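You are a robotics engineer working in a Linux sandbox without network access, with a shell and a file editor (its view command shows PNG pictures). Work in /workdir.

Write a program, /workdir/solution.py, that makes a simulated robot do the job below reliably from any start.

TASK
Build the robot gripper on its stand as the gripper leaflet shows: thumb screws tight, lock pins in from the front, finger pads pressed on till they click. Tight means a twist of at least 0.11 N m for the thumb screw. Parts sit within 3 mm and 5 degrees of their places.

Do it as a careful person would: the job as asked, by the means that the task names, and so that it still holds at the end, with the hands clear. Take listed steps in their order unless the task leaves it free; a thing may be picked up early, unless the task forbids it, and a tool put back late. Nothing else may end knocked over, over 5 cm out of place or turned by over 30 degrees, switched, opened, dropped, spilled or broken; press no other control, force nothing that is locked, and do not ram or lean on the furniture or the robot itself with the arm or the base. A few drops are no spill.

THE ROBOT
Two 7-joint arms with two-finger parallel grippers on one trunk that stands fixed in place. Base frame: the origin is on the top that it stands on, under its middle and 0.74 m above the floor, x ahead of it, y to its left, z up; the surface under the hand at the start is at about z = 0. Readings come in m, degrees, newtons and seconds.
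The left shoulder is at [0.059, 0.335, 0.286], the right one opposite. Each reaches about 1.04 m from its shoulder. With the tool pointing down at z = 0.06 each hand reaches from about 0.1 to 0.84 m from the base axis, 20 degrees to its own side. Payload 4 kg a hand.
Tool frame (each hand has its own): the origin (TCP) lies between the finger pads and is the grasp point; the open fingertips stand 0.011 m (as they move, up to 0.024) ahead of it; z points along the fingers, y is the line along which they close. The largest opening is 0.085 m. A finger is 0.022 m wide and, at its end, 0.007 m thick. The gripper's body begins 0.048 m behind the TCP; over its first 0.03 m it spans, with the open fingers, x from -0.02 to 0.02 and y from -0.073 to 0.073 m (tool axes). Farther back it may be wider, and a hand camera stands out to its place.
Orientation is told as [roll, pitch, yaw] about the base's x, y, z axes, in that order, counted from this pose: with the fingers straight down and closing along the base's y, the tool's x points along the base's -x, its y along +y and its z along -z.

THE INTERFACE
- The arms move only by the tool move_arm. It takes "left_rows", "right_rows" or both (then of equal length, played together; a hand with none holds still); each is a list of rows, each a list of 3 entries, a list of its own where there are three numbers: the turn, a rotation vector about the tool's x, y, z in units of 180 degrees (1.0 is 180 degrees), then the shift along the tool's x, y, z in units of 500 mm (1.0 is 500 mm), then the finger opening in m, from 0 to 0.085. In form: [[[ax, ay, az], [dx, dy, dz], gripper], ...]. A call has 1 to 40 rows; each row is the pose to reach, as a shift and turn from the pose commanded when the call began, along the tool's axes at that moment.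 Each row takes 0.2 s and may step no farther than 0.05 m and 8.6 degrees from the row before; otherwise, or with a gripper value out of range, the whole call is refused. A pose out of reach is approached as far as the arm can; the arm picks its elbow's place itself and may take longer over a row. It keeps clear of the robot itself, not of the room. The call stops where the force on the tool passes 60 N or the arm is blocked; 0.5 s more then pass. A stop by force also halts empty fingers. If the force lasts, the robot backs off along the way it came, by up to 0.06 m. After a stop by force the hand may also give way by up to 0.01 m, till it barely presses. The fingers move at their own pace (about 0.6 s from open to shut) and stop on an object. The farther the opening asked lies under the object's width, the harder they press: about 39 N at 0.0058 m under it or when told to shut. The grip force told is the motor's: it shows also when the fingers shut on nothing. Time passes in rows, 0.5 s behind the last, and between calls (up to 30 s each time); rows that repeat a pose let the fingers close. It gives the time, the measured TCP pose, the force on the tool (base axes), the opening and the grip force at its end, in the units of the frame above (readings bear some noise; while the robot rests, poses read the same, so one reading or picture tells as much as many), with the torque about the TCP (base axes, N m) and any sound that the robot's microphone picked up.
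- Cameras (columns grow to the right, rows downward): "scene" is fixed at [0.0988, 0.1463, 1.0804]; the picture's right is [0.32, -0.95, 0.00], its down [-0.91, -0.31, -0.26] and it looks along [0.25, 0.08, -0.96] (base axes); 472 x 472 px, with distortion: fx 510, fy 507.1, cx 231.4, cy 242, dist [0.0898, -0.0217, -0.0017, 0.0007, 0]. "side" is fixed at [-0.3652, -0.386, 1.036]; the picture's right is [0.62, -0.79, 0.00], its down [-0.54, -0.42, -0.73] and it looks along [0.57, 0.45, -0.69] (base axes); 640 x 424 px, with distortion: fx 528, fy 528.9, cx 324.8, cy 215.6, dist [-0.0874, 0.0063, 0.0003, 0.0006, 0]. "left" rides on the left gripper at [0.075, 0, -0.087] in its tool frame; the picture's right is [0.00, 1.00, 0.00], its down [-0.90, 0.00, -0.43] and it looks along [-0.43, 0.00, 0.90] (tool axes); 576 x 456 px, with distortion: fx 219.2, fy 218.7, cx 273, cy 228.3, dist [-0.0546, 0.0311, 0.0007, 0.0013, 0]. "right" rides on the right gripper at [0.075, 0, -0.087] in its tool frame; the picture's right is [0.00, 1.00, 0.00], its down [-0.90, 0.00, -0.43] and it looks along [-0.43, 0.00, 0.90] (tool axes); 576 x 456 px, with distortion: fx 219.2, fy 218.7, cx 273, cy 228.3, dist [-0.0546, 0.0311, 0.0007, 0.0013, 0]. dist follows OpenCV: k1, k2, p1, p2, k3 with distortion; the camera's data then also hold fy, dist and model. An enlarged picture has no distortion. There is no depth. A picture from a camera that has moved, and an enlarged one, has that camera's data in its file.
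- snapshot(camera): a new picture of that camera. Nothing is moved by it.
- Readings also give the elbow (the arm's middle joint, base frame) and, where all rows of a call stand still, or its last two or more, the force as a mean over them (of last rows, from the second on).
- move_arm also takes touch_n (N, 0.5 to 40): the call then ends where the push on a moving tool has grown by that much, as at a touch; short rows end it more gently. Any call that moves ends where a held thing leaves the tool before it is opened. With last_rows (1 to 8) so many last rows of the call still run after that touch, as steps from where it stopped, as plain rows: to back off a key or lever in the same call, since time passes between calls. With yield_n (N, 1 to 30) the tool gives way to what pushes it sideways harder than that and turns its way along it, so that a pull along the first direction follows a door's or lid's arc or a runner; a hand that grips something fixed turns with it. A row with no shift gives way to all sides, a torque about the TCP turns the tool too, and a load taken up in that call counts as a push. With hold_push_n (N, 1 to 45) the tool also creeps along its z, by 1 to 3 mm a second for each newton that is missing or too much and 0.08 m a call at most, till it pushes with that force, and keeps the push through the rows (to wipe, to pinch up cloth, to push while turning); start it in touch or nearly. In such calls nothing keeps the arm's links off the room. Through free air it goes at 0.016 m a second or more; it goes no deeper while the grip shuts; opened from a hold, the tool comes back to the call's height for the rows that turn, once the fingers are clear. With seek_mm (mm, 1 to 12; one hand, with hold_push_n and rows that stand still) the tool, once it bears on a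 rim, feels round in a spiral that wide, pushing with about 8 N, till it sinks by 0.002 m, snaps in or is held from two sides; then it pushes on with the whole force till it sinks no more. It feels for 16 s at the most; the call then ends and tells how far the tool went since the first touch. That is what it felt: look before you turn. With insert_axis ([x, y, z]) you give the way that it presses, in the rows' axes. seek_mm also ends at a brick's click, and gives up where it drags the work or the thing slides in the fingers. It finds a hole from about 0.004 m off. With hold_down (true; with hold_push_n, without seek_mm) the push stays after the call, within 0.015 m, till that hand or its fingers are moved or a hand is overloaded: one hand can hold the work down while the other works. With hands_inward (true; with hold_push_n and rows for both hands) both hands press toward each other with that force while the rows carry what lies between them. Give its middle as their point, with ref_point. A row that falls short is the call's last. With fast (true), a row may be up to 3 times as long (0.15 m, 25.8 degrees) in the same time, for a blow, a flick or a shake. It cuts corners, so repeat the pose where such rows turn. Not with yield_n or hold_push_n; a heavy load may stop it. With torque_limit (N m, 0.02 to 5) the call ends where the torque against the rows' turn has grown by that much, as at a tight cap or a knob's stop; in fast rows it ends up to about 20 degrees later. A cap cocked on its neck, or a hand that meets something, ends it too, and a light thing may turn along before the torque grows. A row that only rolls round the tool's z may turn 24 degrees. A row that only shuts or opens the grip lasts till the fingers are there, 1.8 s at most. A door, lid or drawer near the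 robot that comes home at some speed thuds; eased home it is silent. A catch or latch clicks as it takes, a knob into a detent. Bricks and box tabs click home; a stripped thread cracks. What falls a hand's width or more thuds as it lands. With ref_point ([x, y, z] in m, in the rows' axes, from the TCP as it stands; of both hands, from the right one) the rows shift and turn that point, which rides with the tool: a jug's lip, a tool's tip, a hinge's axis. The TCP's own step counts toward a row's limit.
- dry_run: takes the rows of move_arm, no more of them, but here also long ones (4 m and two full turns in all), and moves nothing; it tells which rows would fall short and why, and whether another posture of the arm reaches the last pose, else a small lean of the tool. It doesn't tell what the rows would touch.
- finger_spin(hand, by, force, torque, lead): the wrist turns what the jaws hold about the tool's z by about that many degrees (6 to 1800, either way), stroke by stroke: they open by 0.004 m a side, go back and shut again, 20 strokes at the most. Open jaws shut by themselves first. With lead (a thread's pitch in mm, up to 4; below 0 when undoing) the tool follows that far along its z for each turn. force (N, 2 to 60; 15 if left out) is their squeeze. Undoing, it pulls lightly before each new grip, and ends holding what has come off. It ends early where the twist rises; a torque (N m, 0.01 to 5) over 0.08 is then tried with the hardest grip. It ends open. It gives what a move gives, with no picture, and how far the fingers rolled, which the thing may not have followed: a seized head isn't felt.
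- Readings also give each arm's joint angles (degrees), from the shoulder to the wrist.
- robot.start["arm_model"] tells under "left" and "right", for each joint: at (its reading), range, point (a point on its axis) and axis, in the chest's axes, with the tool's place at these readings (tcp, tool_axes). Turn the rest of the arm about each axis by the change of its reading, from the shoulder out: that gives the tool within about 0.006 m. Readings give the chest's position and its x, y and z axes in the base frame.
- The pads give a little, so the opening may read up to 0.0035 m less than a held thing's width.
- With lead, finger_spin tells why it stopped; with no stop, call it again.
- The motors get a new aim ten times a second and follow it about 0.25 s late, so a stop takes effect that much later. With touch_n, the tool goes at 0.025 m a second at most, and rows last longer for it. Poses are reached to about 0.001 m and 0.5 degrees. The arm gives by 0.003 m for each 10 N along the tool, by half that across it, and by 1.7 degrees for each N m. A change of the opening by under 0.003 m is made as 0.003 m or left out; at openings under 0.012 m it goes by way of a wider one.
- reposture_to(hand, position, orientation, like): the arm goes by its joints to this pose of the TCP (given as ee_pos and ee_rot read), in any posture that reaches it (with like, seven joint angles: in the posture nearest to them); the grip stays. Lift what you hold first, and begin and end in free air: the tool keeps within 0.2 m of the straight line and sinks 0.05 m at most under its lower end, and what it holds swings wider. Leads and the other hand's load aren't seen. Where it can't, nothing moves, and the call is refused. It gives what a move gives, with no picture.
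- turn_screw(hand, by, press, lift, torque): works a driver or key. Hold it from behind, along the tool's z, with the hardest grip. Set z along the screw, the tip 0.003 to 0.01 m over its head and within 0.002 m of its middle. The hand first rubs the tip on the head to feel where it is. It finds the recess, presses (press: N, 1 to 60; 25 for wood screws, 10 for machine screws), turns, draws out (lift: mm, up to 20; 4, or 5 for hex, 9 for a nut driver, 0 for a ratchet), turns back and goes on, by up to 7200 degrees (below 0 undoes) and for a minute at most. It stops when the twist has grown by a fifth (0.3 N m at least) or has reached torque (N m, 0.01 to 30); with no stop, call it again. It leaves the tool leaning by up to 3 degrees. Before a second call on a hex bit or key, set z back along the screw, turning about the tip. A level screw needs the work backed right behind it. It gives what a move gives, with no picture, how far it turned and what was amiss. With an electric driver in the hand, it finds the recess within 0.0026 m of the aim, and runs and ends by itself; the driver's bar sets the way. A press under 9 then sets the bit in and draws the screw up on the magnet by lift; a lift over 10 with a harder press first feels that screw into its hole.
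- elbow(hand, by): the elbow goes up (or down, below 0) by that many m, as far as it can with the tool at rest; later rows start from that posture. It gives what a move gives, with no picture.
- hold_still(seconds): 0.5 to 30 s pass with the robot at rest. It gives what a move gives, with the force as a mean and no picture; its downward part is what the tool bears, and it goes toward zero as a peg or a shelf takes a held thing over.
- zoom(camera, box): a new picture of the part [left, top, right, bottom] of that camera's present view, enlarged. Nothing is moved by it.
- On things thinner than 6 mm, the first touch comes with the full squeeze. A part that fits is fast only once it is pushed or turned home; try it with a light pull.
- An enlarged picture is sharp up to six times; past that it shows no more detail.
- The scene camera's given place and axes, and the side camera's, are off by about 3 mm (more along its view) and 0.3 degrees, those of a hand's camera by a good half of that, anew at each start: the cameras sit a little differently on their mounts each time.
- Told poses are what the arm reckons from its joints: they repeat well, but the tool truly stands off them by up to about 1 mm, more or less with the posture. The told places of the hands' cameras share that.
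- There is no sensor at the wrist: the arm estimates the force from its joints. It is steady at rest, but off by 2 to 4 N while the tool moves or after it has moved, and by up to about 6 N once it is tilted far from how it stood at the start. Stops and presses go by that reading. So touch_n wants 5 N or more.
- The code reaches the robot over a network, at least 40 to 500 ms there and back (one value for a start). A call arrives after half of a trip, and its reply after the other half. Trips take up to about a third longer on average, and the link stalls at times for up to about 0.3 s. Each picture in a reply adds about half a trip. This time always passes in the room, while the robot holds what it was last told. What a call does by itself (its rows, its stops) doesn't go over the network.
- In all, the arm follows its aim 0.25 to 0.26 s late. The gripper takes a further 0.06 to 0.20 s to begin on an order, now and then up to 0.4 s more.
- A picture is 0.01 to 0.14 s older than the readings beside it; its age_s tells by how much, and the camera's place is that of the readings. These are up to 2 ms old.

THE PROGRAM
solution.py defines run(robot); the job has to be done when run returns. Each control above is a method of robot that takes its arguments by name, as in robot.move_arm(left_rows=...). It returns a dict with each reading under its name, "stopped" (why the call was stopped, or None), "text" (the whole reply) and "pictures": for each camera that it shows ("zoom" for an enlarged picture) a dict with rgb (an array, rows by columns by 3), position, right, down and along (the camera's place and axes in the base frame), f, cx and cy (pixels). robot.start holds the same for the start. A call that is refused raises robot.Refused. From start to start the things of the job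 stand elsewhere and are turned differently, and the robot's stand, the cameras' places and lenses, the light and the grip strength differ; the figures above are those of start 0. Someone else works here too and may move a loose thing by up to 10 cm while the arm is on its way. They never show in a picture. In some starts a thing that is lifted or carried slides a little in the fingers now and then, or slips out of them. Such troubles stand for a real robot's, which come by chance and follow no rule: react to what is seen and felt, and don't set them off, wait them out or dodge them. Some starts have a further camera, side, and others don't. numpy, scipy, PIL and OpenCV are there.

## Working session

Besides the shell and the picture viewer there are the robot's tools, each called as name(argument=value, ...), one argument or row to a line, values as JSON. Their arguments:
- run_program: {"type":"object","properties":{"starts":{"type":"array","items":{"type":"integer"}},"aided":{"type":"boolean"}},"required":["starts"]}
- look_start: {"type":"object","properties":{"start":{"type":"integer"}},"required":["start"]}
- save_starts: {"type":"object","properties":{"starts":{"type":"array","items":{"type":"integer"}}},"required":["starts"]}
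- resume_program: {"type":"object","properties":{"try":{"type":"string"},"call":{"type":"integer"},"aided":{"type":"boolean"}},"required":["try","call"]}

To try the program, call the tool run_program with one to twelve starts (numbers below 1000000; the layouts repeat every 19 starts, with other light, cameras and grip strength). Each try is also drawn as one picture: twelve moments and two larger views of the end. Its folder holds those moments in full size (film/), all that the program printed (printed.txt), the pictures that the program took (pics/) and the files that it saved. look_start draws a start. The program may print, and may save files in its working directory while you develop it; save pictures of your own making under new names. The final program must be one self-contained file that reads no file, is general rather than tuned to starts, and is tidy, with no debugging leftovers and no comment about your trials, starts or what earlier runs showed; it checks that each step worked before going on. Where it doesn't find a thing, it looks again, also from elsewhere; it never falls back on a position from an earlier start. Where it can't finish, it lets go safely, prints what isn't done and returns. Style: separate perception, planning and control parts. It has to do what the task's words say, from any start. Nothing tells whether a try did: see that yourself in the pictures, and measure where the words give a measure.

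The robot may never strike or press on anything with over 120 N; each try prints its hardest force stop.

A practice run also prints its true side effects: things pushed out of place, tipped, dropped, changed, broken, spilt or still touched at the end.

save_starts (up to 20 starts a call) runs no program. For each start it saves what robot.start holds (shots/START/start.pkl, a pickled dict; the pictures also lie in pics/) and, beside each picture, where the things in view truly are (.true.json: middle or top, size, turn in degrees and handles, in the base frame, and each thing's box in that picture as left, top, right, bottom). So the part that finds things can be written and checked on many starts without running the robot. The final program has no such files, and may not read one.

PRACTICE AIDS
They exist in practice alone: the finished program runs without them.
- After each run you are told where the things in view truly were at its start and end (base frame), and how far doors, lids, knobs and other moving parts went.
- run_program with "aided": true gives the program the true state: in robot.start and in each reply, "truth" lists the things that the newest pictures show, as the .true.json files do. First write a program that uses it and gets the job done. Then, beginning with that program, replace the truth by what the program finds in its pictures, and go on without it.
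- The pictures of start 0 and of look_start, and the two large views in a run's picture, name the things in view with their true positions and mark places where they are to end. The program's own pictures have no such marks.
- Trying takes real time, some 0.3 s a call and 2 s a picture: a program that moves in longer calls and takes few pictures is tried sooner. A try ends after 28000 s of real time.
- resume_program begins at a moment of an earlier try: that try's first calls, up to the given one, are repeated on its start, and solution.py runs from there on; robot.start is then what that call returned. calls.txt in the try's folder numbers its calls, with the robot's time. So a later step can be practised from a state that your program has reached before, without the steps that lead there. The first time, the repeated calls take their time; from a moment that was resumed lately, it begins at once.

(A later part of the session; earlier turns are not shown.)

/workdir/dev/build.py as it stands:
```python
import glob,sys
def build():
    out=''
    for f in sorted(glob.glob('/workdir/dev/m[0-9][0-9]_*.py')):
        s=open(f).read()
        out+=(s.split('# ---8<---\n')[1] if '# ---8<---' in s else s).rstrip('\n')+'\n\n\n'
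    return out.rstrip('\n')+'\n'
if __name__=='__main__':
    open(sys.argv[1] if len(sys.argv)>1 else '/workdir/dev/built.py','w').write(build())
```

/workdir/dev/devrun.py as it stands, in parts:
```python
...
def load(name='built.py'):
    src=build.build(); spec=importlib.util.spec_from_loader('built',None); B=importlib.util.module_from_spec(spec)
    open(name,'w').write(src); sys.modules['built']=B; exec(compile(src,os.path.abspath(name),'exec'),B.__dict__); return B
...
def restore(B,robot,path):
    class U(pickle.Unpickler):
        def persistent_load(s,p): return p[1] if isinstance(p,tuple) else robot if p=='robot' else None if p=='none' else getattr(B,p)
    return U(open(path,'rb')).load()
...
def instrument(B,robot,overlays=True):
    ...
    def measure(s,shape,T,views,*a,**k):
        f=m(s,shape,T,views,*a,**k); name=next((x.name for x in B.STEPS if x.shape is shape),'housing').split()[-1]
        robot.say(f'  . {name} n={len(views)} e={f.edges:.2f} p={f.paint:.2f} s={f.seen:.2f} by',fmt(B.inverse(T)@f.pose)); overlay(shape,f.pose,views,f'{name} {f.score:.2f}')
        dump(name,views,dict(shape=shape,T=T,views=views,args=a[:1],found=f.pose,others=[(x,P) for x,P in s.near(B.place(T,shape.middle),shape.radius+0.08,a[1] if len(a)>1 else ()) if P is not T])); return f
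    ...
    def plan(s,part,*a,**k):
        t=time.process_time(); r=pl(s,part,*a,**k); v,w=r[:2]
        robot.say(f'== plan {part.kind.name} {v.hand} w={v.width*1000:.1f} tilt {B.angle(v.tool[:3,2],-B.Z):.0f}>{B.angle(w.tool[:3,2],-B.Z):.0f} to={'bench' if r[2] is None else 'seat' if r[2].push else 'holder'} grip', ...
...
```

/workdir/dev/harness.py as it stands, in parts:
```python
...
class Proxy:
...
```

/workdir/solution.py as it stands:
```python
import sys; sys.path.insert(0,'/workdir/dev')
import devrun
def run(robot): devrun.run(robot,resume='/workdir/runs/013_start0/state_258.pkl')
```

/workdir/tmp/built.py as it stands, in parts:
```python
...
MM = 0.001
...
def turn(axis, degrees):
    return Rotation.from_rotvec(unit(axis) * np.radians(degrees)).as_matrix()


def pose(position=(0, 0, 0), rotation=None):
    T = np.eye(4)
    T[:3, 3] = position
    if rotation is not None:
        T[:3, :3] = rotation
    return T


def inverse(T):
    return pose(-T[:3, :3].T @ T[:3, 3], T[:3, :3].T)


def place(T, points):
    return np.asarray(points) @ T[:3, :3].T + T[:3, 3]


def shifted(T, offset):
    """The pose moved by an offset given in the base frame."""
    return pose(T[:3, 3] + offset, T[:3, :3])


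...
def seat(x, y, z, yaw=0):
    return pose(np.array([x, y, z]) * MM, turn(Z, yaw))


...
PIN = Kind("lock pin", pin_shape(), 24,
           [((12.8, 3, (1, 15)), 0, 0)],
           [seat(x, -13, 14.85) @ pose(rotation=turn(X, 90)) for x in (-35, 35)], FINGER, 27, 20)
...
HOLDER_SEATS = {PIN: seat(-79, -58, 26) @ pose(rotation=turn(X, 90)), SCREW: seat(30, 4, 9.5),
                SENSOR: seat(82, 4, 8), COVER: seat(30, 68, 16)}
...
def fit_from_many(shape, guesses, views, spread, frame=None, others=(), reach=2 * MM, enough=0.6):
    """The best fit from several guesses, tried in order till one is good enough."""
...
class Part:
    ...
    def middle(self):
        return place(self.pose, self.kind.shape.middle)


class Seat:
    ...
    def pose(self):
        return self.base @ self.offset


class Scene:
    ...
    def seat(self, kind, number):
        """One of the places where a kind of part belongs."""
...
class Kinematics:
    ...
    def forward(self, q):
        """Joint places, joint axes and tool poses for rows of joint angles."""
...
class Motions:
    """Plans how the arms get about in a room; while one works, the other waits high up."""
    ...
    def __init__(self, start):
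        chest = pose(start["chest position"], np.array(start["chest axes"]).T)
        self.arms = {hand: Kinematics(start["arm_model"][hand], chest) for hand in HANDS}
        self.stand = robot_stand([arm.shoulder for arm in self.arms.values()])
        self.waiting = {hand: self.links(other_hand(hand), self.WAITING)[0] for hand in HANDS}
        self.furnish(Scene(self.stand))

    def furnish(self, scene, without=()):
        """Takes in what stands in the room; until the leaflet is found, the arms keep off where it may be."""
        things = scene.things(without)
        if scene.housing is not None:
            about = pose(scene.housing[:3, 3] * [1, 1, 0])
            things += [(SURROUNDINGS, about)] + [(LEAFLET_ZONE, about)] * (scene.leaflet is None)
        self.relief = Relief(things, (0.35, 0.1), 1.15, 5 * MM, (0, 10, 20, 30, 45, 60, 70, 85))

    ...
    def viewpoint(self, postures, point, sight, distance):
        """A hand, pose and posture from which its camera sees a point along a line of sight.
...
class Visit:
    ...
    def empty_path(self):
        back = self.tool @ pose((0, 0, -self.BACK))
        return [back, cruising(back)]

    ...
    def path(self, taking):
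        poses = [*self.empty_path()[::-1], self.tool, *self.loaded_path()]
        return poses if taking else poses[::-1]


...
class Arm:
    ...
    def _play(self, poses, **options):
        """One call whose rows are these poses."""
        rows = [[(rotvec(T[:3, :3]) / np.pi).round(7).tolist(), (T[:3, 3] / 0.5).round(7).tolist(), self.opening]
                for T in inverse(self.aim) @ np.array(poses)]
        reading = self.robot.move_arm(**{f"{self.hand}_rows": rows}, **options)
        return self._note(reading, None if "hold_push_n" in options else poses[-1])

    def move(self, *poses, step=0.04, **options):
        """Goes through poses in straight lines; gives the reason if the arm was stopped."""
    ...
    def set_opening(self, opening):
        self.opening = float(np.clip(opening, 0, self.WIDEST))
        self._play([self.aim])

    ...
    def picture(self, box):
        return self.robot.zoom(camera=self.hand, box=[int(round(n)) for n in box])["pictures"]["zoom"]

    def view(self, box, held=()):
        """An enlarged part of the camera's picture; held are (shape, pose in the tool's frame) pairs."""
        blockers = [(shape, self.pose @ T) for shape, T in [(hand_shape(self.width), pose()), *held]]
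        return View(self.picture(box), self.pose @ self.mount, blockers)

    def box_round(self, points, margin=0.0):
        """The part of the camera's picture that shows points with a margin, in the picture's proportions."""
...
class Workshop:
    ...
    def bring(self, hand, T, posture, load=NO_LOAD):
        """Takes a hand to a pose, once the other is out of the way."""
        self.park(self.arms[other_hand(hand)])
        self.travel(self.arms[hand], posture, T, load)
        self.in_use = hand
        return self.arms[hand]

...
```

View /workdir/tmp/a.png

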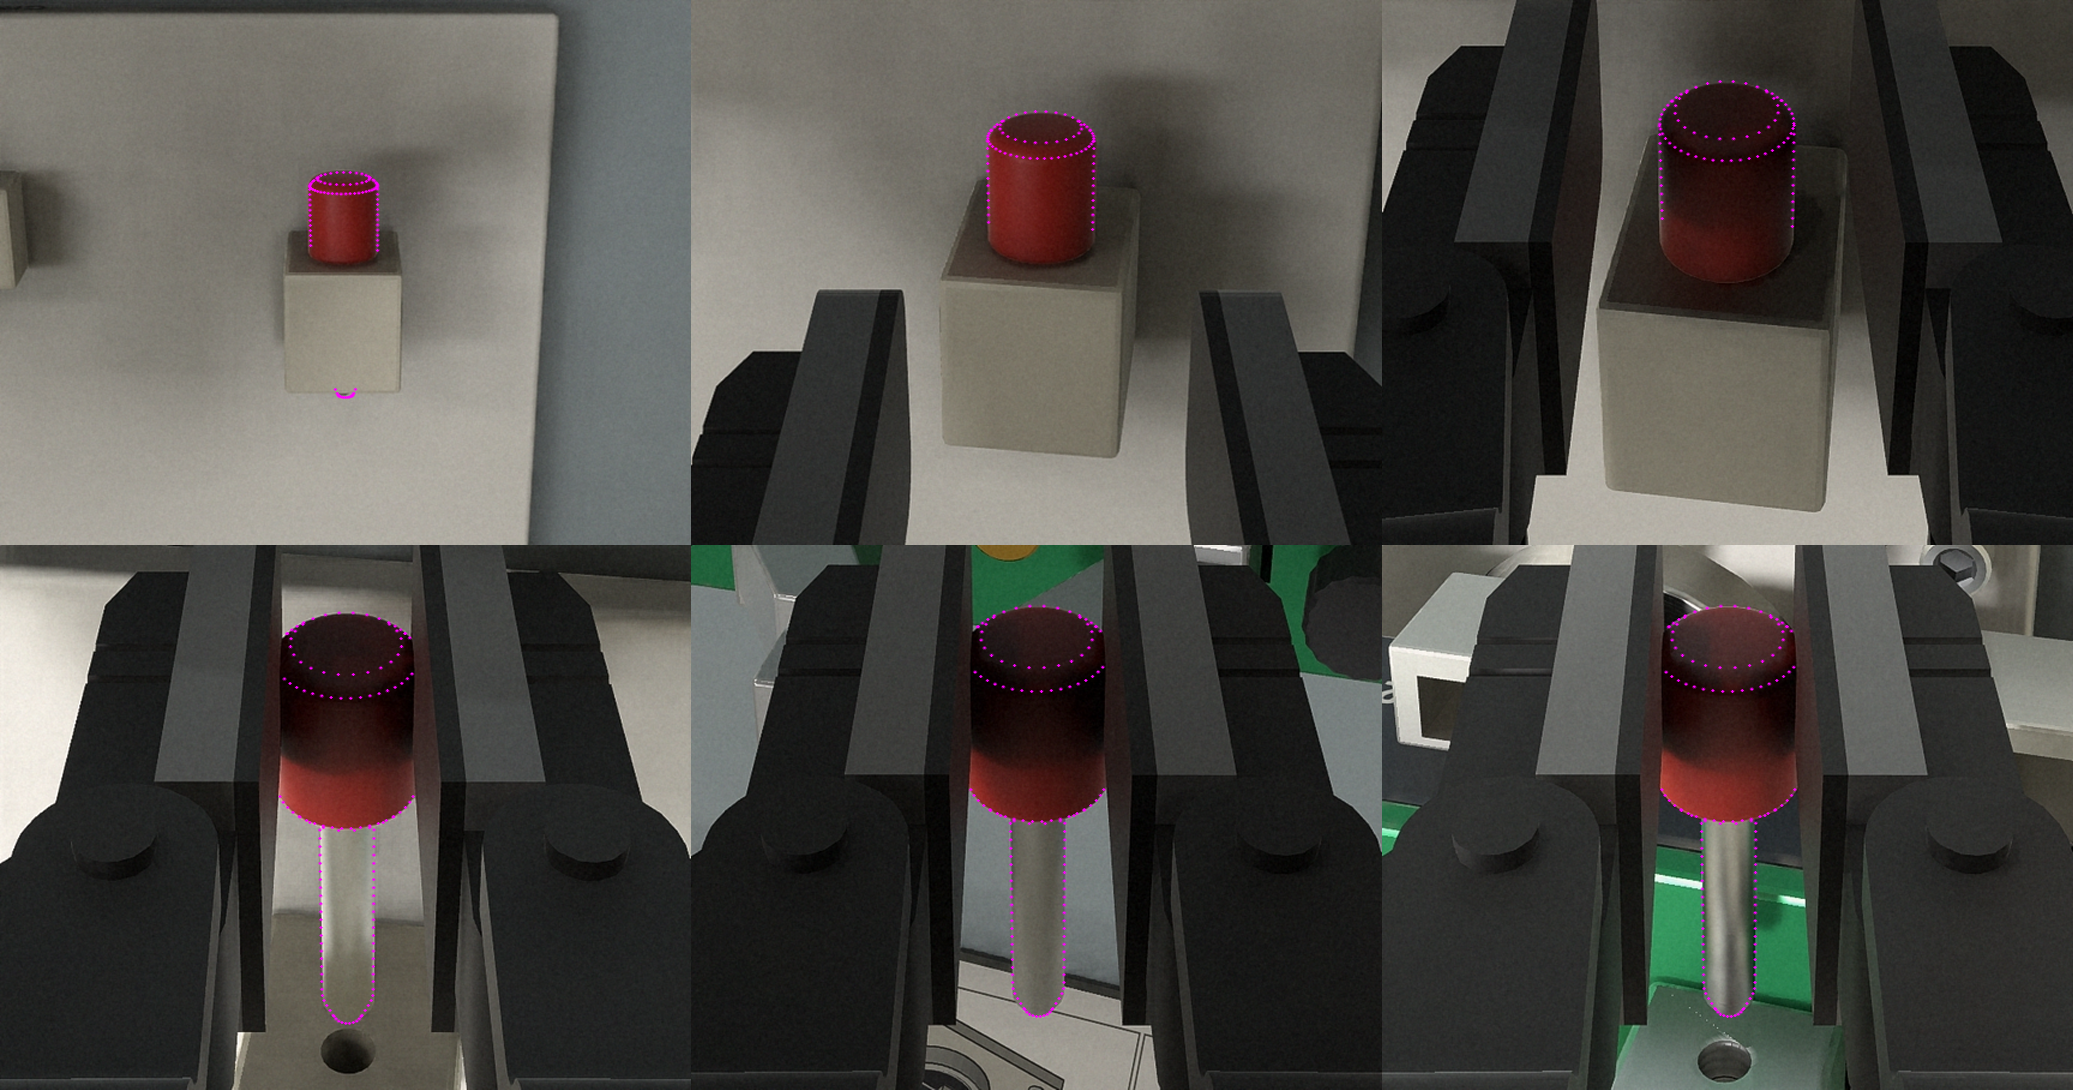

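```bash
cd /workdir; python - <<'E'
import pickle,numpy as np
h,l,b,P=pickle.load(open('tmp/scene0.pkl','rb')); print(h[:3,3],np.degrees(np.arctan2(h[1,0],h[0,0])))
E
ALL=1 W=200 dev/lg 014_start0 "==== lock pin 0" "==== lock pin 1" | tail -16; grep -n "housing\|stand" -i start0/pics/*.json shots/*/pics/*.true.json | head -3; grep -o "pinion middle [^;]*" runs/01[0-3]_start0/*.txt | head
```

```text
[0.35716507 0.26040658 0.06980819] -89.95574162575137
  . finger n=1 e=0.72 p=0.90 s=0.30 by <0.67 -0.16 0.03 | 0.0 -0.0 -0.2>
#275 move l n3 d111.0 g0  > 292.0 300.7 108.6 | -14.2 3.9 -1.1 F 1.6 -1.3 1.3 w12.7  
  . held <-0.09 0.01 0.03 | -0.0 0.1 0.0> (False,)
  . finger n=2 e=0.70 p=1.00 s=0.31 by <0.18 -0.58 -0.16 | -0.4 -0.2 0.0>
#278 move l n1 d3.5 g0  > 296.0 300.7 108.7 | -14.2 3.9 -1.1 F -0.3 -0.9 1.0 w12.7  
#279 move l n20 d30.0 g0 touch=6 > 324.3 300.1 107.4 | -14.2 4.4 -1.2 F -1.8 0.2 -2.7 w12.7  STOP row 20 touch
  * touch 0.0007477 <0.09 1.79 0.75 | 0.2 -0.0 -0.0>
#280 move l n5 d0.0 g0 hold_=20 seek_=2 > 334.1 300.1 106.6 | -15.0 12.3 -3.5 F -2.6 1.2 -0.3 w12.7  the left: [0.0095, 0.0001, -0.0012] STOP row 5 sank/held
  * seek -0.005403 <0.01 4.91 -5.40 | 8.5 0.2 0.4>
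  . held <-6.65 -0.01 2.12 | 0.0 13.2 0.0> (True,)
#282 move l n1 d0.0 g18  > 334.4 300.1 106.6 | -15.0 12.3 -3.5 F -1.1 0.9 -0.2 w17.5  
#284 move l n2 d20.0 g18  > 338.7 305.7 126.2 | -15.0 12.2 -3.5 F -0.9 -1.1 -1.4 w17.5  
#285 move l n1 d40.0 g18  > 347.1 315.7 163.7 | -15.0 12.1 -3.4 F -0.3 -0.2 -1.4 w17.5  
#287 move l n2 d56.8 g18  > 347.3 314.6 220.5 | -14.9 12.0 -3.4 F -1.2 -0.2 -2.6 w17.5  
  . pin n=2 e=0.53 p=1.00 s=0.49 by <-0.78 0.18 0.99 | -0.3 -0.7 0.2>
  * left 0.4188 <-0.84 10.91 -3.99 | 21.4 -0.5 0.4>
```

```bash
cd /workdir; cat > tmp/x1.py <<'E'
import sys; sys.path.insert(0,'/workdir/dev')
import devrun; from devrun import *
def run(robot):
    B=load(); robot=Proxy(robot,258); instrument(B,robot,False); job=restore(B,robot,'/workdir/runs/013_start0/state_258.pkl')
    shop,sc=job.shop,job.scene; shop.motions.furnish(sc); MM=B.MM; pose,place,inverse=B.pose,B.place,B.inverse
    part=min((p for p in sc.parts if p.kind is B.PIN),key=lambda p:p.middle[1])
    visit,_,_=job.transfers.plan(part,sc.seat(B.PIN,0),'left')
    arm=shop.bring(visit.hand,visit.empty_path()[1],visit.posture); arm.set_opening(visit.opening)
    grip=inverse(sc.boards[0]@B.HOLDER_SEATS[B.PIN])@visit.tool
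    def board(along):
        v=arm.view((60,0,516,361),[(B.PIN.shape,inverse(arm.pose)@part.pose)]); T=sc.boards[0]
        f=B.fit_from_many(B.BOARD,[B.shifted(T,along*s) for s in (0,.3,.6,.9)],[v],(3,3,.1,.02,.02,2),pose(part.pose[:3,3]),[],3*MM,0.5)
        h=B.HOLDER_SEATS[B.PIN]; d=(f.pose@h)[:3,3]-(T@h)[:3,3]; sc.boards[0]=f.pose
        return f'{np.linalg.norm(d)/MM:4.1f}({f.edges:.2f})'
    arm.move(visit.empty_path()[0]); arm.move(visit.tool)
    out={}
    for rep in range(6):
      for name,opening,same,level in (('full',0,False,0),('full same',0,True,0),('full level',0,False,1),('light',0.012,False,0),('light same',0.012,True,0),('light level',0.012,False,1)):
        board(0*B.Z); H=sc.boards[0]@B.HOLDER_SEATS[B.PIN]; axis=H[:3,2]
        part.pose=sc.measure(B.PIN.shape,H,[arm.view(arm.box_round(place(H,B.PIN.shape.corners),0.008))],(2,2,.3,.5,.5,.5),[part]).pose
        out_by=(inverse(H)@part.pose)[2,3]; tool=B.shifted(H@grip,axis*out_by+ (part.pose[:3,3]-H[:3,3]-axis*out_by)*[1,1,0]-0.0003*B.Z)
        arm.move(tool)
        if same: arm.opening=opening
        else: arm.set_opening(opening)
        if level:
            c=H@pose((0,0,-0.012)); tool=c@pose(rotation=B.turn(B.X,-0.8))@inverse(c)@tool
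        rows=[tool]*(5 if same else 1)+[B.shifted(tool,axis*0.003*k) for k in range(1,7)]
        arm._play(rows); g=arm.reading[arm.hand+'_gripper_force']; part.pose=B.shifted(part.pose,axis*0.018)
        r=board(axis*0.018); out.setdefault(name,[]).append(f'{r} g{g:.0f}')
        H=sc.boards[0]@B.HOLDER_SEATS[B.PIN]
        arm.move(tool,step=0.003); part.pose=B.shifted(part.pose,-axis*0.018); arm.set_opening(visit.opening)
    for k,v in out.items(): print(k.ljust(12),' | '.join(v))
    print(B.turn(B.X,-0.8)@B.Z, H[:3,:3]@B.turn(B.X,-0.8)@B.Z)
E
cp tmp/x1.py solution.py
```

```text
(no output)
```

resume_program(
  try="013_start0",
  call=258,
)

```text
start 0: the program ran to its end; ended at 1189 s after 280 calls; force stops 0; side effects: none; picture: runs/015_start0/film.png
truly, at the start (base frame, m): jaw rack middle [0.533, 0.571, 0.018], turned 80.0 degrees; gripper finger middle [0.327, 0.562, 0.042], turned -77.0 degrees; lock pin middle [0.209, 0.519, 0.026], turned -77.0 degrees; jaw sensor middle [0.299, 0.375, 0.033], turned -77.0 degrees; jaw rack middle [0.29, 0.257, 0.019], turned 115.0 degrees; gripper finger middle [0.415, 0.092, 0.042], turned 45.0 degrees; lock pin middle [0.309, 0.07, 0.026], turned -91.0 degrees; jaw sensor middle [0.363, -0.092, 0.033], turned -91.0 degrees; jaw pinion middle [0.228, 0.676, 0.012], turned -72.0 degrees; gripper cover middle [0.428, -0.043, 0.019], turned -91.0 degrees; wrist camera middle [0.223, -0.012, 0.01], turned 179.0 degrees; finger pad middle [0.232, 0.372, 0.019], turned -77.0 degrees; thumb screw middle [0.288, 0.426, 0.027], turned 103.0 degrees; finger pad middle [0.302, -0.098, 0.019], turned 65.0 degrees; thumb screw middle [0.364, -0.04, 0.027], turned 89.0 degrees; right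 parts board middle [0.36, -0.01, 0.018], turned -91.0 degrees
truly, at the end (base frame, m): jaw rack middle [0.365, 0.253, 0.076], turned 89.0 degrees; gripper finger middle [0.357, 0.232, 0.109], turned 89.0 degrees; lock pin middle [0.209, 0.519, 0.026], turned -77.0 degrees; jaw sensor middle [0.299, 0.375, 0.033], turned -77.0 degrees; gripper finger middle [0.357, 0.288, 0.109], turned -90.0 degrees; lock pin middle [0.311, 0.085, 0.026], turned -94.0 degrees; jaw sensor middle [0.362, -0.08, 0.033], turned -93.0 degrees; jaw pinion middle [0.358, 0.26, 0.07], turned -178.0 degrees; gripper cover middle [0.358, 0.26, 0.073], turned -90.0 degrees; wrist camera middle [0.223, -0.012, 0.01], turned 179.0 degrees; finger pad middle [0.232, 0.372, 0.019], turned -77.0 degrees; thumb screw middle [0.358, 0.324, 0.081], turned 96.0 degrees; finger pad middle [0.3, -0.083, 0.019], turned 63.0 degrees; thumb screw middle [0.358, 0.196, 0.081], turned 141.0 degrees; right parts board middle [0.362, 0.003, 0.018], turned -94.0 degrees; yellow plug middle [0.325, -0.276, 0.007], turned -86.0 degrees
full          0.3(0.84) g39 |  0.7(0.84) g39 |  0.3(0.85) g39 |  0.6(0.83) g39 |  0.8(0.88) g39 |  0.9(0.81) g38
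full same     0.3(0.85) g39 |  0.8(0.83) g39 |  1.4(0.87) g39 |  0.5(0.86) g38 |  0.8(0.87) g39 |  0.3(0.87) g38
full level    0.5(0.85) g39 |  1.3(0.88) g39 |  1.0(0.87) g38 |  2.6(0.89) g40 |  1.6(0.84) g39 |  1.7(0.80) g39
light         0.8(0.82) g1 |  0.5(0.85) g4 |  0.6(0.89) g1 |  0.2(0.89) g3 |  0.2(0.84) g4 |  0.4(0.86) g4
light same    0.7(0.83) g2 |  0.3(0.88) g1 |  1.5(0.86) g3 |  0.1(0.89) g4 |  0.3(0.84) g3 |  0.6(0.84) g1
light level   0.5(0.86) g1 |  1.0(0.88) g3 |  0.1(0.88) g4 |  0.3(0.89) g4 |  0.4(0.83) g4 |  0.2(0.91) g3
[0.     0.014  0.9999] [-0.998   0.062   0.0129]
```

```bash
cd /workdir; ls pics runs/002_start0/pics runs/003_start2/pics runs/004_start9/pics | head -90 | tr '\n' ' '; ls runs/002_start0 runs/003_start2
```

```text
pics:  runs/002_start0/pics: 000_left.json 000_left.png 000_right.json 000_right.png 000_scene.json 000_scene.png 000_side.json 000_side.png 001_zoom.json 001_zoom.png 002_zoom.json 002_zoom.png 003_zoom.json 003_zoom.png 004_zoom.json 004_zoom.png 005_zoom.json 005_zoom.png 006_zoom.json 006_zoom.png  runs/003_start2/pics: 000_left.json 000_left.png 000_right.json 000_right.png 000_scene.json 000_scene.png 000_side.json 000_side.png 003_right.json 003_right.png 004_zoom.json 004_zoom.png  runs/004_start9/pics: 000_left.json 000_left.png 000_right.json 000_right.png 000_scene.json 000_scene.png 000_side.json 000_side.png 002_scene.json 002_scene.png 003_left.json 003_left.png 004_right.json 004_right.png 005_zoom.json 005_zoom.png 007_zoom.json 007_zoom.png 010_zoom.json 010_zoom.png 012_zoom.json 012_zoom.png 015_zoom.json 015_zoom.png 019_zoom.json 019_zoom.png 021_zoom.json 021_zoom.png 024_zoom.json 024_zoom.png 026_zoom.json 026_zoom.png 029_zoom.json 029_zoom.png 031_zoom.json 031_zoom.png 033_zoom.json 033_zoom.png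 036_zoom.json 036_zoom.png 038_zoom.json 038_zoom.png 041_zoom.json 041_zoom.png 043_zoom.json 043_zoom.png 046_zoom.json 046_zoom.png 048_zoom.json 048_zoom.png 051_zoom.json runs/002_start0:
calls.txt
film
film.png
pics
printed.txt
solution.py

runs/003_start2:
calls.txt
film
film.png
pics
printed.txt
solution.py
```

```bash
cd /workdir; python - <<'E'
import cv2,glob,numpy as np
fs=sorted(glob.glob('runs/002_start0/pics/00[1-6]_zoom.png'))+sorted(glob.glob('runs/003_start2/pics/004_zoom.png'))+sorted(glob.glob('runs/004_start9/pics/*_zoom.png'))[:13]
ims=[cv2.resize(cv2.imread(f),(240,200)) for f in fs]
for f,i in zip(fs,ims): cv2.putText(i,f[5:8]+f[-13:-9],(2,14),0,.5,(0,255,255))
while len(ims)%5: ims.append(ims[0]*0)
cv2.imwrite('tmp/a.png',np.vstack([np.hstack(ims[i:i+5]) for i in range(0,len(ims),5)]))
E
```

```text
(no output)
```

View /workdir/tmp/a.png

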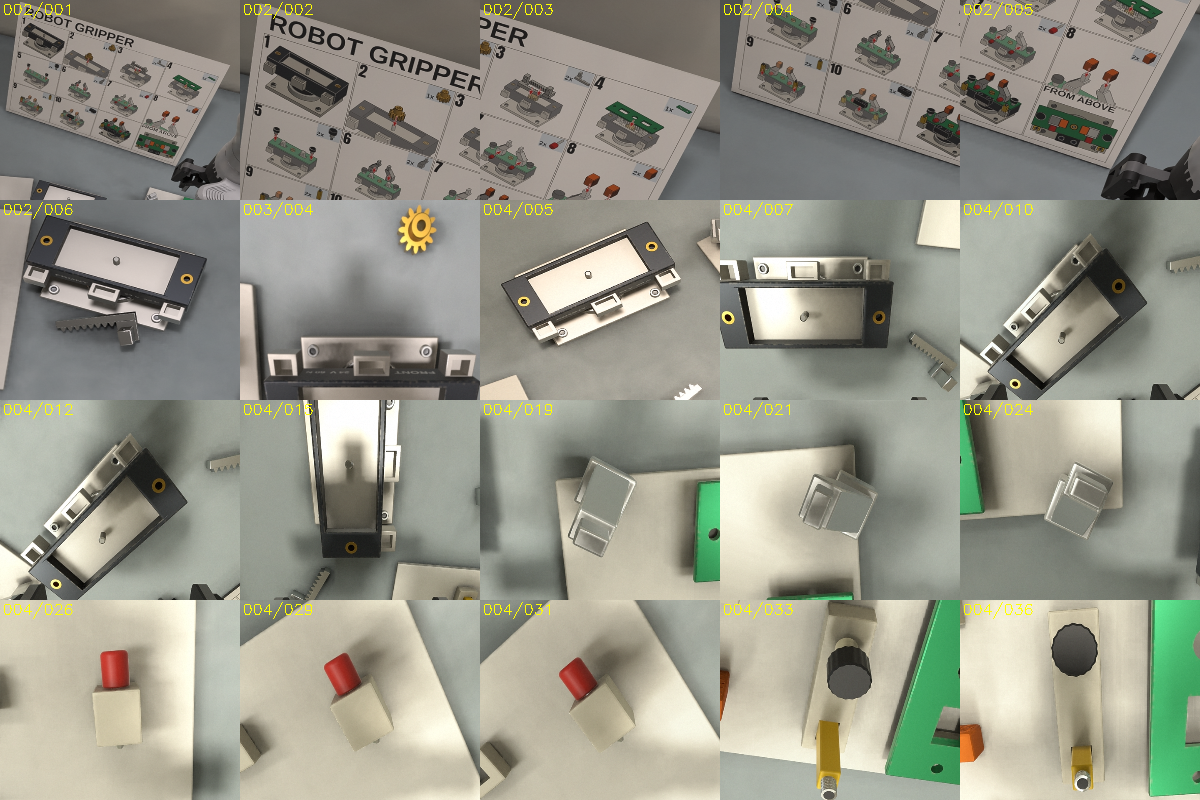

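```bash
cd /workdir; cat > solution.py <<'E'
import sys; sys.path.insert(0,'/workdir/dev')
import devrun; from devrun import *
import cv2
def run(robot):
    B=load(); robot=Proxy(robot,258); instrument(B,robot,False); job=restore(B,robot,'/workdir/runs/013_start0/state_258.pkl')
    shop,sc=job.shop,job.scene; shop.motions.furnish(sc); MM=B.MM; pose,place,inverse=B.pose,B.place,B.inverse
    L=sc.leaflet; pt=lambda x,s: place(L,np.array([x,0.134*s,0.265*s]))
    ims=[]
    for x in (-0.1,0.1):
        f=shop.motions.viewpoint(shop.postures,pt(x,0.35),L[:3,:3]@[0,0.72,-0.7],0.3); arm=shop.bring(*f); arm.set_opening(0.085)
        for xx,s in ((x-0.05,0.17),(x+0.05,0.17),(x-0.05,0.45),(x+0.05,0.45)):
            ims.append(arm.picture(arm.box_round(np.array([pt(xx+a,s+b) for a in(-.05,.05) for b in(-.13,.13)])))['rgb'][...,::-1])
    cv2.imwrite('/workdir/tmp/a.png',np.vstack([np.hstack([ims[k] for k in r]) for r in((2,3,6,7),(0,1,4,5))]))
E
```

```text
(no output)
```

resume_program(
  try="013_start0",
  call=258,
)

```text
start 0: the program ran to its end; ended at 816 s after 14 calls; force stops 0; side effects: none; picture: runs/016_start0/film.png
truly, at the start (base frame, m): jaw rack middle [0.533, 0.571, 0.018], turned 80.0 degrees; gripper finger middle [0.327, 0.562, 0.042], turned -77.0 degrees; lock pin middle [0.209, 0.519, 0.026], turned -77.0 degrees; jaw sensor middle [0.299, 0.375, 0.033], turned -77.0 degrees; jaw rack middle [0.29, 0.257, 0.019], turned 115.0 degrees; gripper finger middle [0.415, 0.092, 0.042], turned 45.0 degrees; lock pin middle [0.309, 0.07, 0.026], turned -91.0 degrees; jaw sensor middle [0.363, -0.092, 0.033], turned -91.0 degrees; jaw pinion middle [0.228, 0.676, 0.012], turned -72.0 degrees; gripper cover middle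 [0.428, -0.043, 0.019], turned -91.0 degrees; wrist camera middle [0.223, -0.012, 0.01], turned 179.0 degrees; finger pad middle [0.232, 0.372, 0.019], turned -77.0 degrees; thumb screw middle [0.288, 0.426, 0.027], turned 103.0 degrees; finger pad middle [0.302, -0.098, 0.019], turned 65.0 degrees; thumb screw middle [0.364, -0.04, 0.027], turned 89.0 degrees; right parts board middle [0.36, -0.01, 0.018], turned -91.0 degrees
truly, at the end (base frame, m): jaw rack middle [0.365, 0.253, 0.076], turned 89.0 degrees; gripper finger middle [0.357, 0.232, 0.109], turned 89.0 degrees; lock pin middle [0.209, 0.519, 0.026], turned -77.0 degrees; jaw sensor middle [0.299, 0.375, 0.033], turned -77.0 degrees; gripper finger middle [0.357, 0.288, 0.109], turned -90.0 degrees; lock pin middle [0.309, 0.07, 0.026], turned -91.0 degrees; jaw pinion middle [0.358, 0.26, 0.07], turned -178.0 degrees; gripper cover middle [0.358, 0.26, 0.073], turned -90.0 degrees; wrist camera middle [0.223, -0.012, 0.01], turned 179.0 degrees; finger pad middle [0.232, 0.372, 0.019], turned -77.0 degrees; thumb screw middle [0.358, 0.324, 0.081], turned 96.0 degrees; finger pad middle [0.302, -0.098, 0.019], turned 65.0 degrees; thumb screw middle [0.358, 0.196, 0.081], turned 141.0 degrees; gripper leaflet middle [0.648, 0.273, 0.133], turned -94.0 degrees; right parts board middle [0.36, -0.01, 0.018], turned -91.0 degrees; left parts board middle [0.277, 0.454, 0.018], turned -77.0 degrees
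```

View /workdir/tmp/a.png

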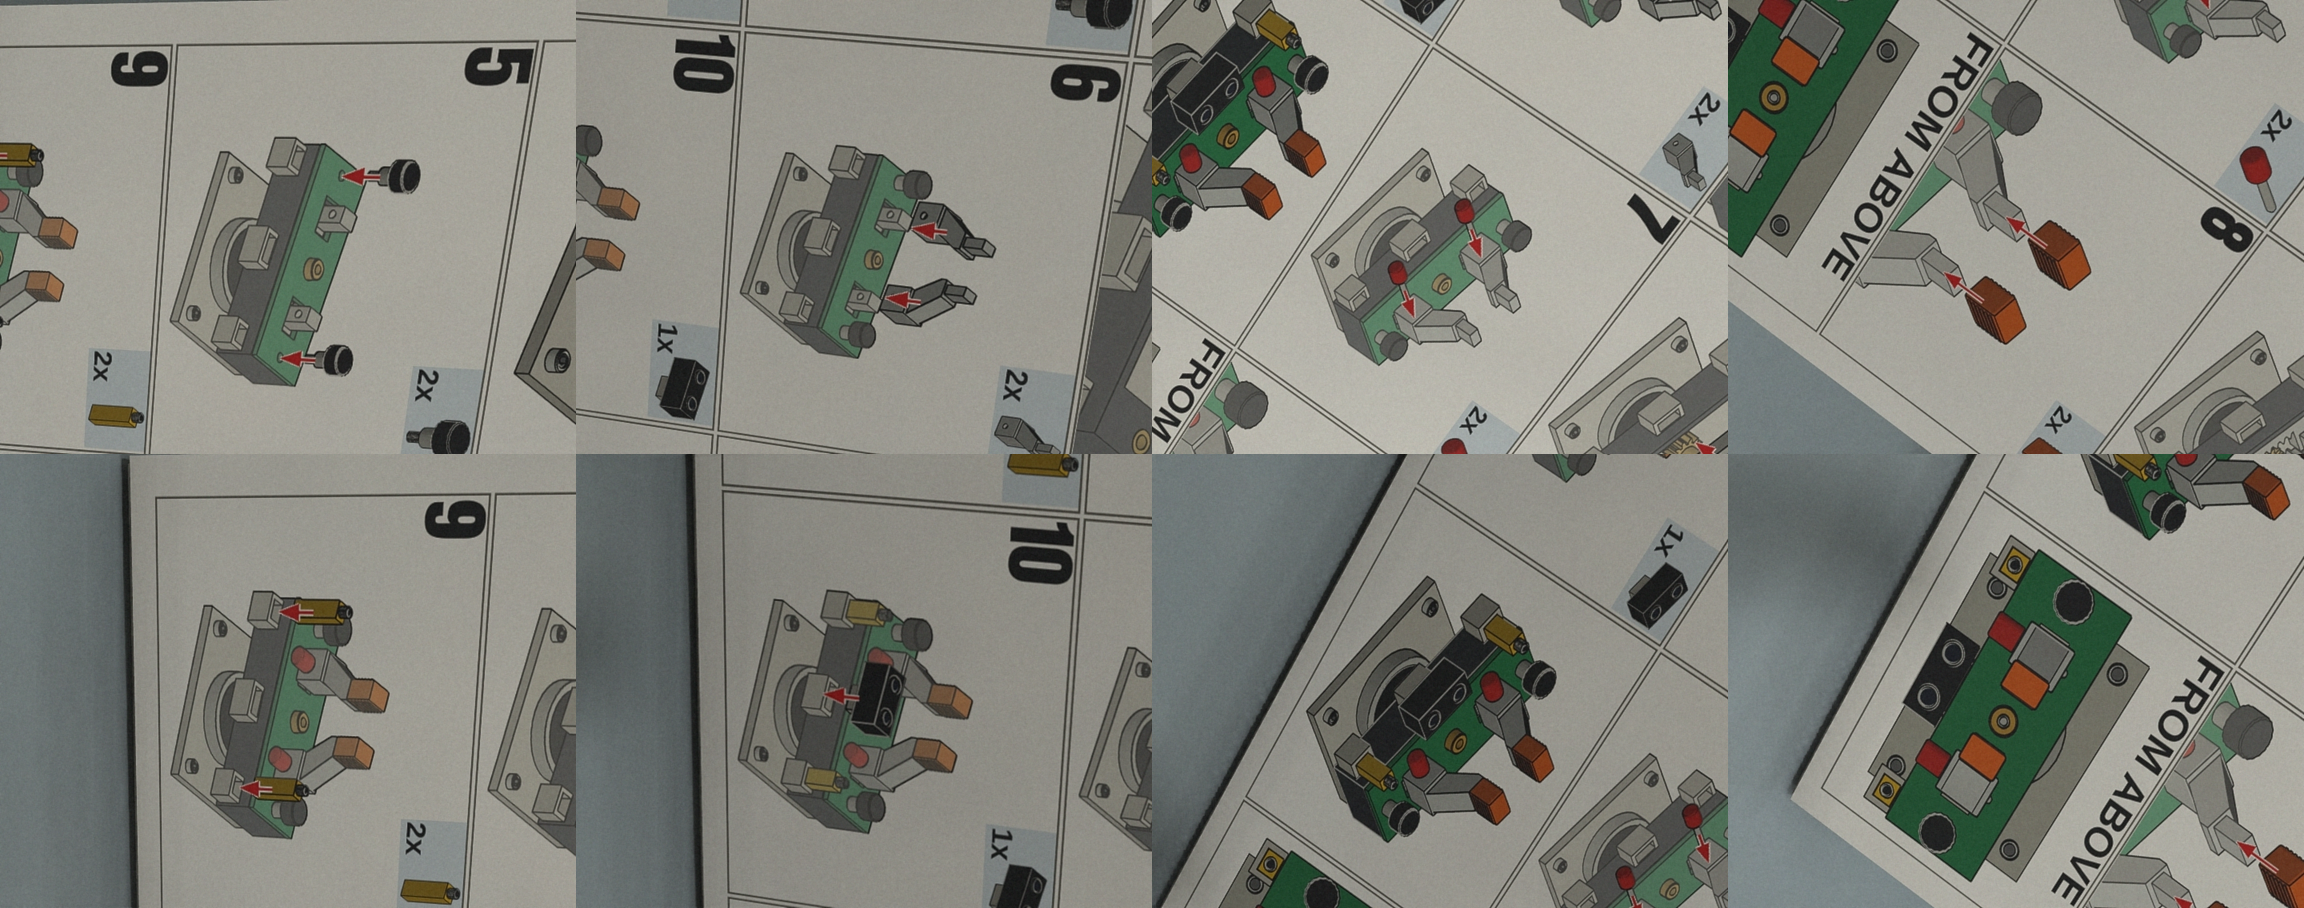

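```bash
cd /workdir; cat > solution.py <<'E'
import sys; sys.path.insert(0,'/workdir/dev')
import devrun; from devrun import *
def run(robot):
    B=load(); robot=Proxy(robot,300); M=B.Motions(robot._r.start if 'arm_model' in robot.start else pickle.load(open('/workdir/shots/0/start.pkl','rb'))); K=M.arms['left']
    from scipy.spatial.transform import Rotation
    def go(q,like=True):
        T=K.forward(np.array(q,float))[2][0]; a=Rotation.from_matrix(T[:3,:3]@B.TOOL_DOWN).as_euler('xyz',degrees=True)
        try: r=robot.reposture_to(hand='left',position=T[:3,3].tolist(),orientation=a.tolist(),**({'like':list(map(float,q))} if like else {})); print('ok',np.round(q),'->',np.round(r['left_joint angles']),r['stopped']); return True
        except robot.Refused as e: print('refused',np.round(q),e); return False
    q0=np.array(robot.start['left_joint angles']); q1=np.array([-59.503, 10.732, -89.47, 123.796, 11.695, 55.983, 144.055])
    print(q0); P=K.forward(np.linspace(q0,q1,7))[2][:,:3,3]; print((P*1000).round())
    go(q1)
    for q in (np.r_[q0[:6],q1[6]], np.r_[q1[:6],q0[6]], (q0+q1)/2, np.r_[q0[:6],0],np.r_[q0[:6],60]):
        if go(q): go(q1); go(q); go(q0)
E
```

```text
(no output)
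```

resume_program(
  try="013_start0",
  call=300,
)

```text
start 0: the program ran to its end; ended at 1032 s after 21 calls; force stops 0; side effects: lock pin is still touched; picture: runs/017_start0/film.png
truly, at the start (base frame, m): jaw rack middle [0.533, 0.571, 0.018], turned 80.0 degrees; gripper finger middle [0.327, 0.562, 0.042], turned -77.0 degrees; lock pin middle [0.209, 0.519, 0.026], turned -77.0 degrees; jaw sensor middle [0.299, 0.375, 0.033], turned -77.0 degrees; jaw rack middle [0.29, 0.257, 0.019], turned 115.0 degrees; gripper finger middle [0.415, 0.092, 0.042], turned 45.0 degrees; lock pin middle [0.309, 0.07, 0.026], turned -91.0 degrees; jaw sensor middle [0.363, -0.092, 0.033], turned -91.0 degrees; jaw pinion middle [0.228, 0.676, 0.012], turned -72.0 degrees; gripper cover middle [0.428, -0.043, 0.019], turned -91.0 degrees; wrist camera middle [0.223, -0.012, 0.01], turned 179.0 degrees; finger pad middle [0.232, 0.372, 0.019], turned -77.0 degrees; thumb screw middle [0.288, 0.426, 0.027], turned 103.0 degrees; finger pad middle [0.302, -0.098, 0.019], turned 65.0 degrees; thumb screw middle [0.364, -0.04, 0.027], turned 89.0 degrees; right parts board middle [0.36, -0.01, 0.018], turned -91.0 degrees
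truly, at the end (base frame, m): jaw rack middle [0.365, 0.252, 0.076], turned 89.0 degrees; gripper finger middle [0.358, 0.232, 0.109], turned 89.0 degrees; lock pin middle [0.177, 0.512, 0.201], turned -77.0 degrees; jaw sensor middle [0.298, 0.374, 0.033], turned -77.0 degrees; gripper finger middle [0.358, 0.29, 0.109], turned -90.0 degrees; lock pin middle [0.351, 0.296, 0.085], turned -90.0 degrees; jaw sensor middle [0.363, -0.092, 0.033], turned -91.0 degrees; jaw pinion middle [0.358, 0.26, 0.07], turned 177.0 degrees; gripper cover middle [0.358, 0.26, 0.073], turned -90.0 degrees; wrist camera middle [0.223, -0.012, 0.01], turned 179.0 degrees; finger pad middle [0.231, 0.371, 0.019], turned -77.0 degrees; thumb screw middle [0.358, 0.324, 0.081], turned 96.0 degrees; finger pad middle [0.302, -0.098, 0.019], turned 65.0 degrees; thumb screw middle [0.358, 0.196, 0.081], turned 141.0 degrees; left parts board middle [0.275, 0.453, 0.018], turned -77.0 degrees
[ -66.2   -3.2    2.7  128.    -4.5   61.6 -121.5]
[[154. 510. 220.]
 [193. 487. 213.]
 [231. 454. 207.]
 [263. 411. 203.]
 [286. 357. 203.]
 [297. 294. 208.]
 [293. 227. 220.]]
refused [-60.  11. -89. 124.  12.  56. 144.] it found no way there; nothing moved
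ok [-66.  -3.   3. 128.  -4.  62. 144.] -> [-60.  -3.   8. 128.  -4.  62. 143.] None
ok [-60.  11. -89. 124.  12.  56. 144.] -> [107. -12.  76. 127.  13.  57. 141.] None
ok [-66.  -3.   3. 128.  -4.  62. 144.] -> [-66.  -3.   3. 128.  -4.  62. 144.] None
ok [ -66.   -3.    3.  128.   -4.   62. -122.] -> [ -71.   -3.   -2.  128.   -5.   62. -121.] None
ok [ -60.   11.  -89.  124.   12.   56. -122.] -> [ -59.    8.  -87.  124.    8.   56. -117.] None
ok [-60.  11. -89. 124.  12.  56. 144.] -> [-59.  13. -91. 124.  14.  56. 141.] None
ok [ -60.   11.  -89.  124.   12.   56. -122.] -> [ -60.    8.  -88.  124.    8.   55. -117.] None
ok [ -66.   -3.    3.  128.   -4.   62. -122.] -> [ -68.   -3.    1.  128.   -4.   61. -122.] None
ok [-63.   4. -43. 126.   4.  59.  11.] -> [-57.   3. -37. 126.   3.  59.  12.] None
refused [-60.  11. -89. 124.  12.  56. 144.] it found no way there; nothing moved
ok [-63.   4. -43. 126.   4.  59.  11.] -> [-57.   3. -37. 126.   3.  59.  12.] None
ok [ -66.   -3.    3.  128.   -4.   62. -122.] -> [ -67.   -3.    2.  128.   -5.   62. -121.] None
ok [-66.  -3.   3. 128.  -4.  62.   0.] -> [-61.  -3.   8. 128.  -4.  62.  -1.] None
refused [-60.  11. -89. 124.  12.  56. 144.] it found no way there; nothing moved
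ok [-66.  -3.   3. 128.  -4.  62.   0.] -> [-61.  -3.   8. 128.  -4.  62.  -1.] None
ok [ -66.   -3.    3.  128.   -4.   62. -122.] -> [ -67.   -3.    2.  128.   -5.   62. -121.] None
ok [-66.  -3.   3. 128.  -4.  62.  60.] -> [-63.  -3.   6. 128.  -4.  62.  60.] None
ok [-60.  11. -89. 124.  12.  56. 144.] -> [102. -12.  71. 127.  13.  56. 141.] None
ok [-66.  -3.   3. 128.  -4.  62.  60.] -> [-59.  -3.  10. 128.  -4.  62.  59.] None
ok [ -66.   -3.    3.  128.   -4.   62. -122.] -> [ -69.   -3.    1.  128.   -5.   62. -121.] None
```

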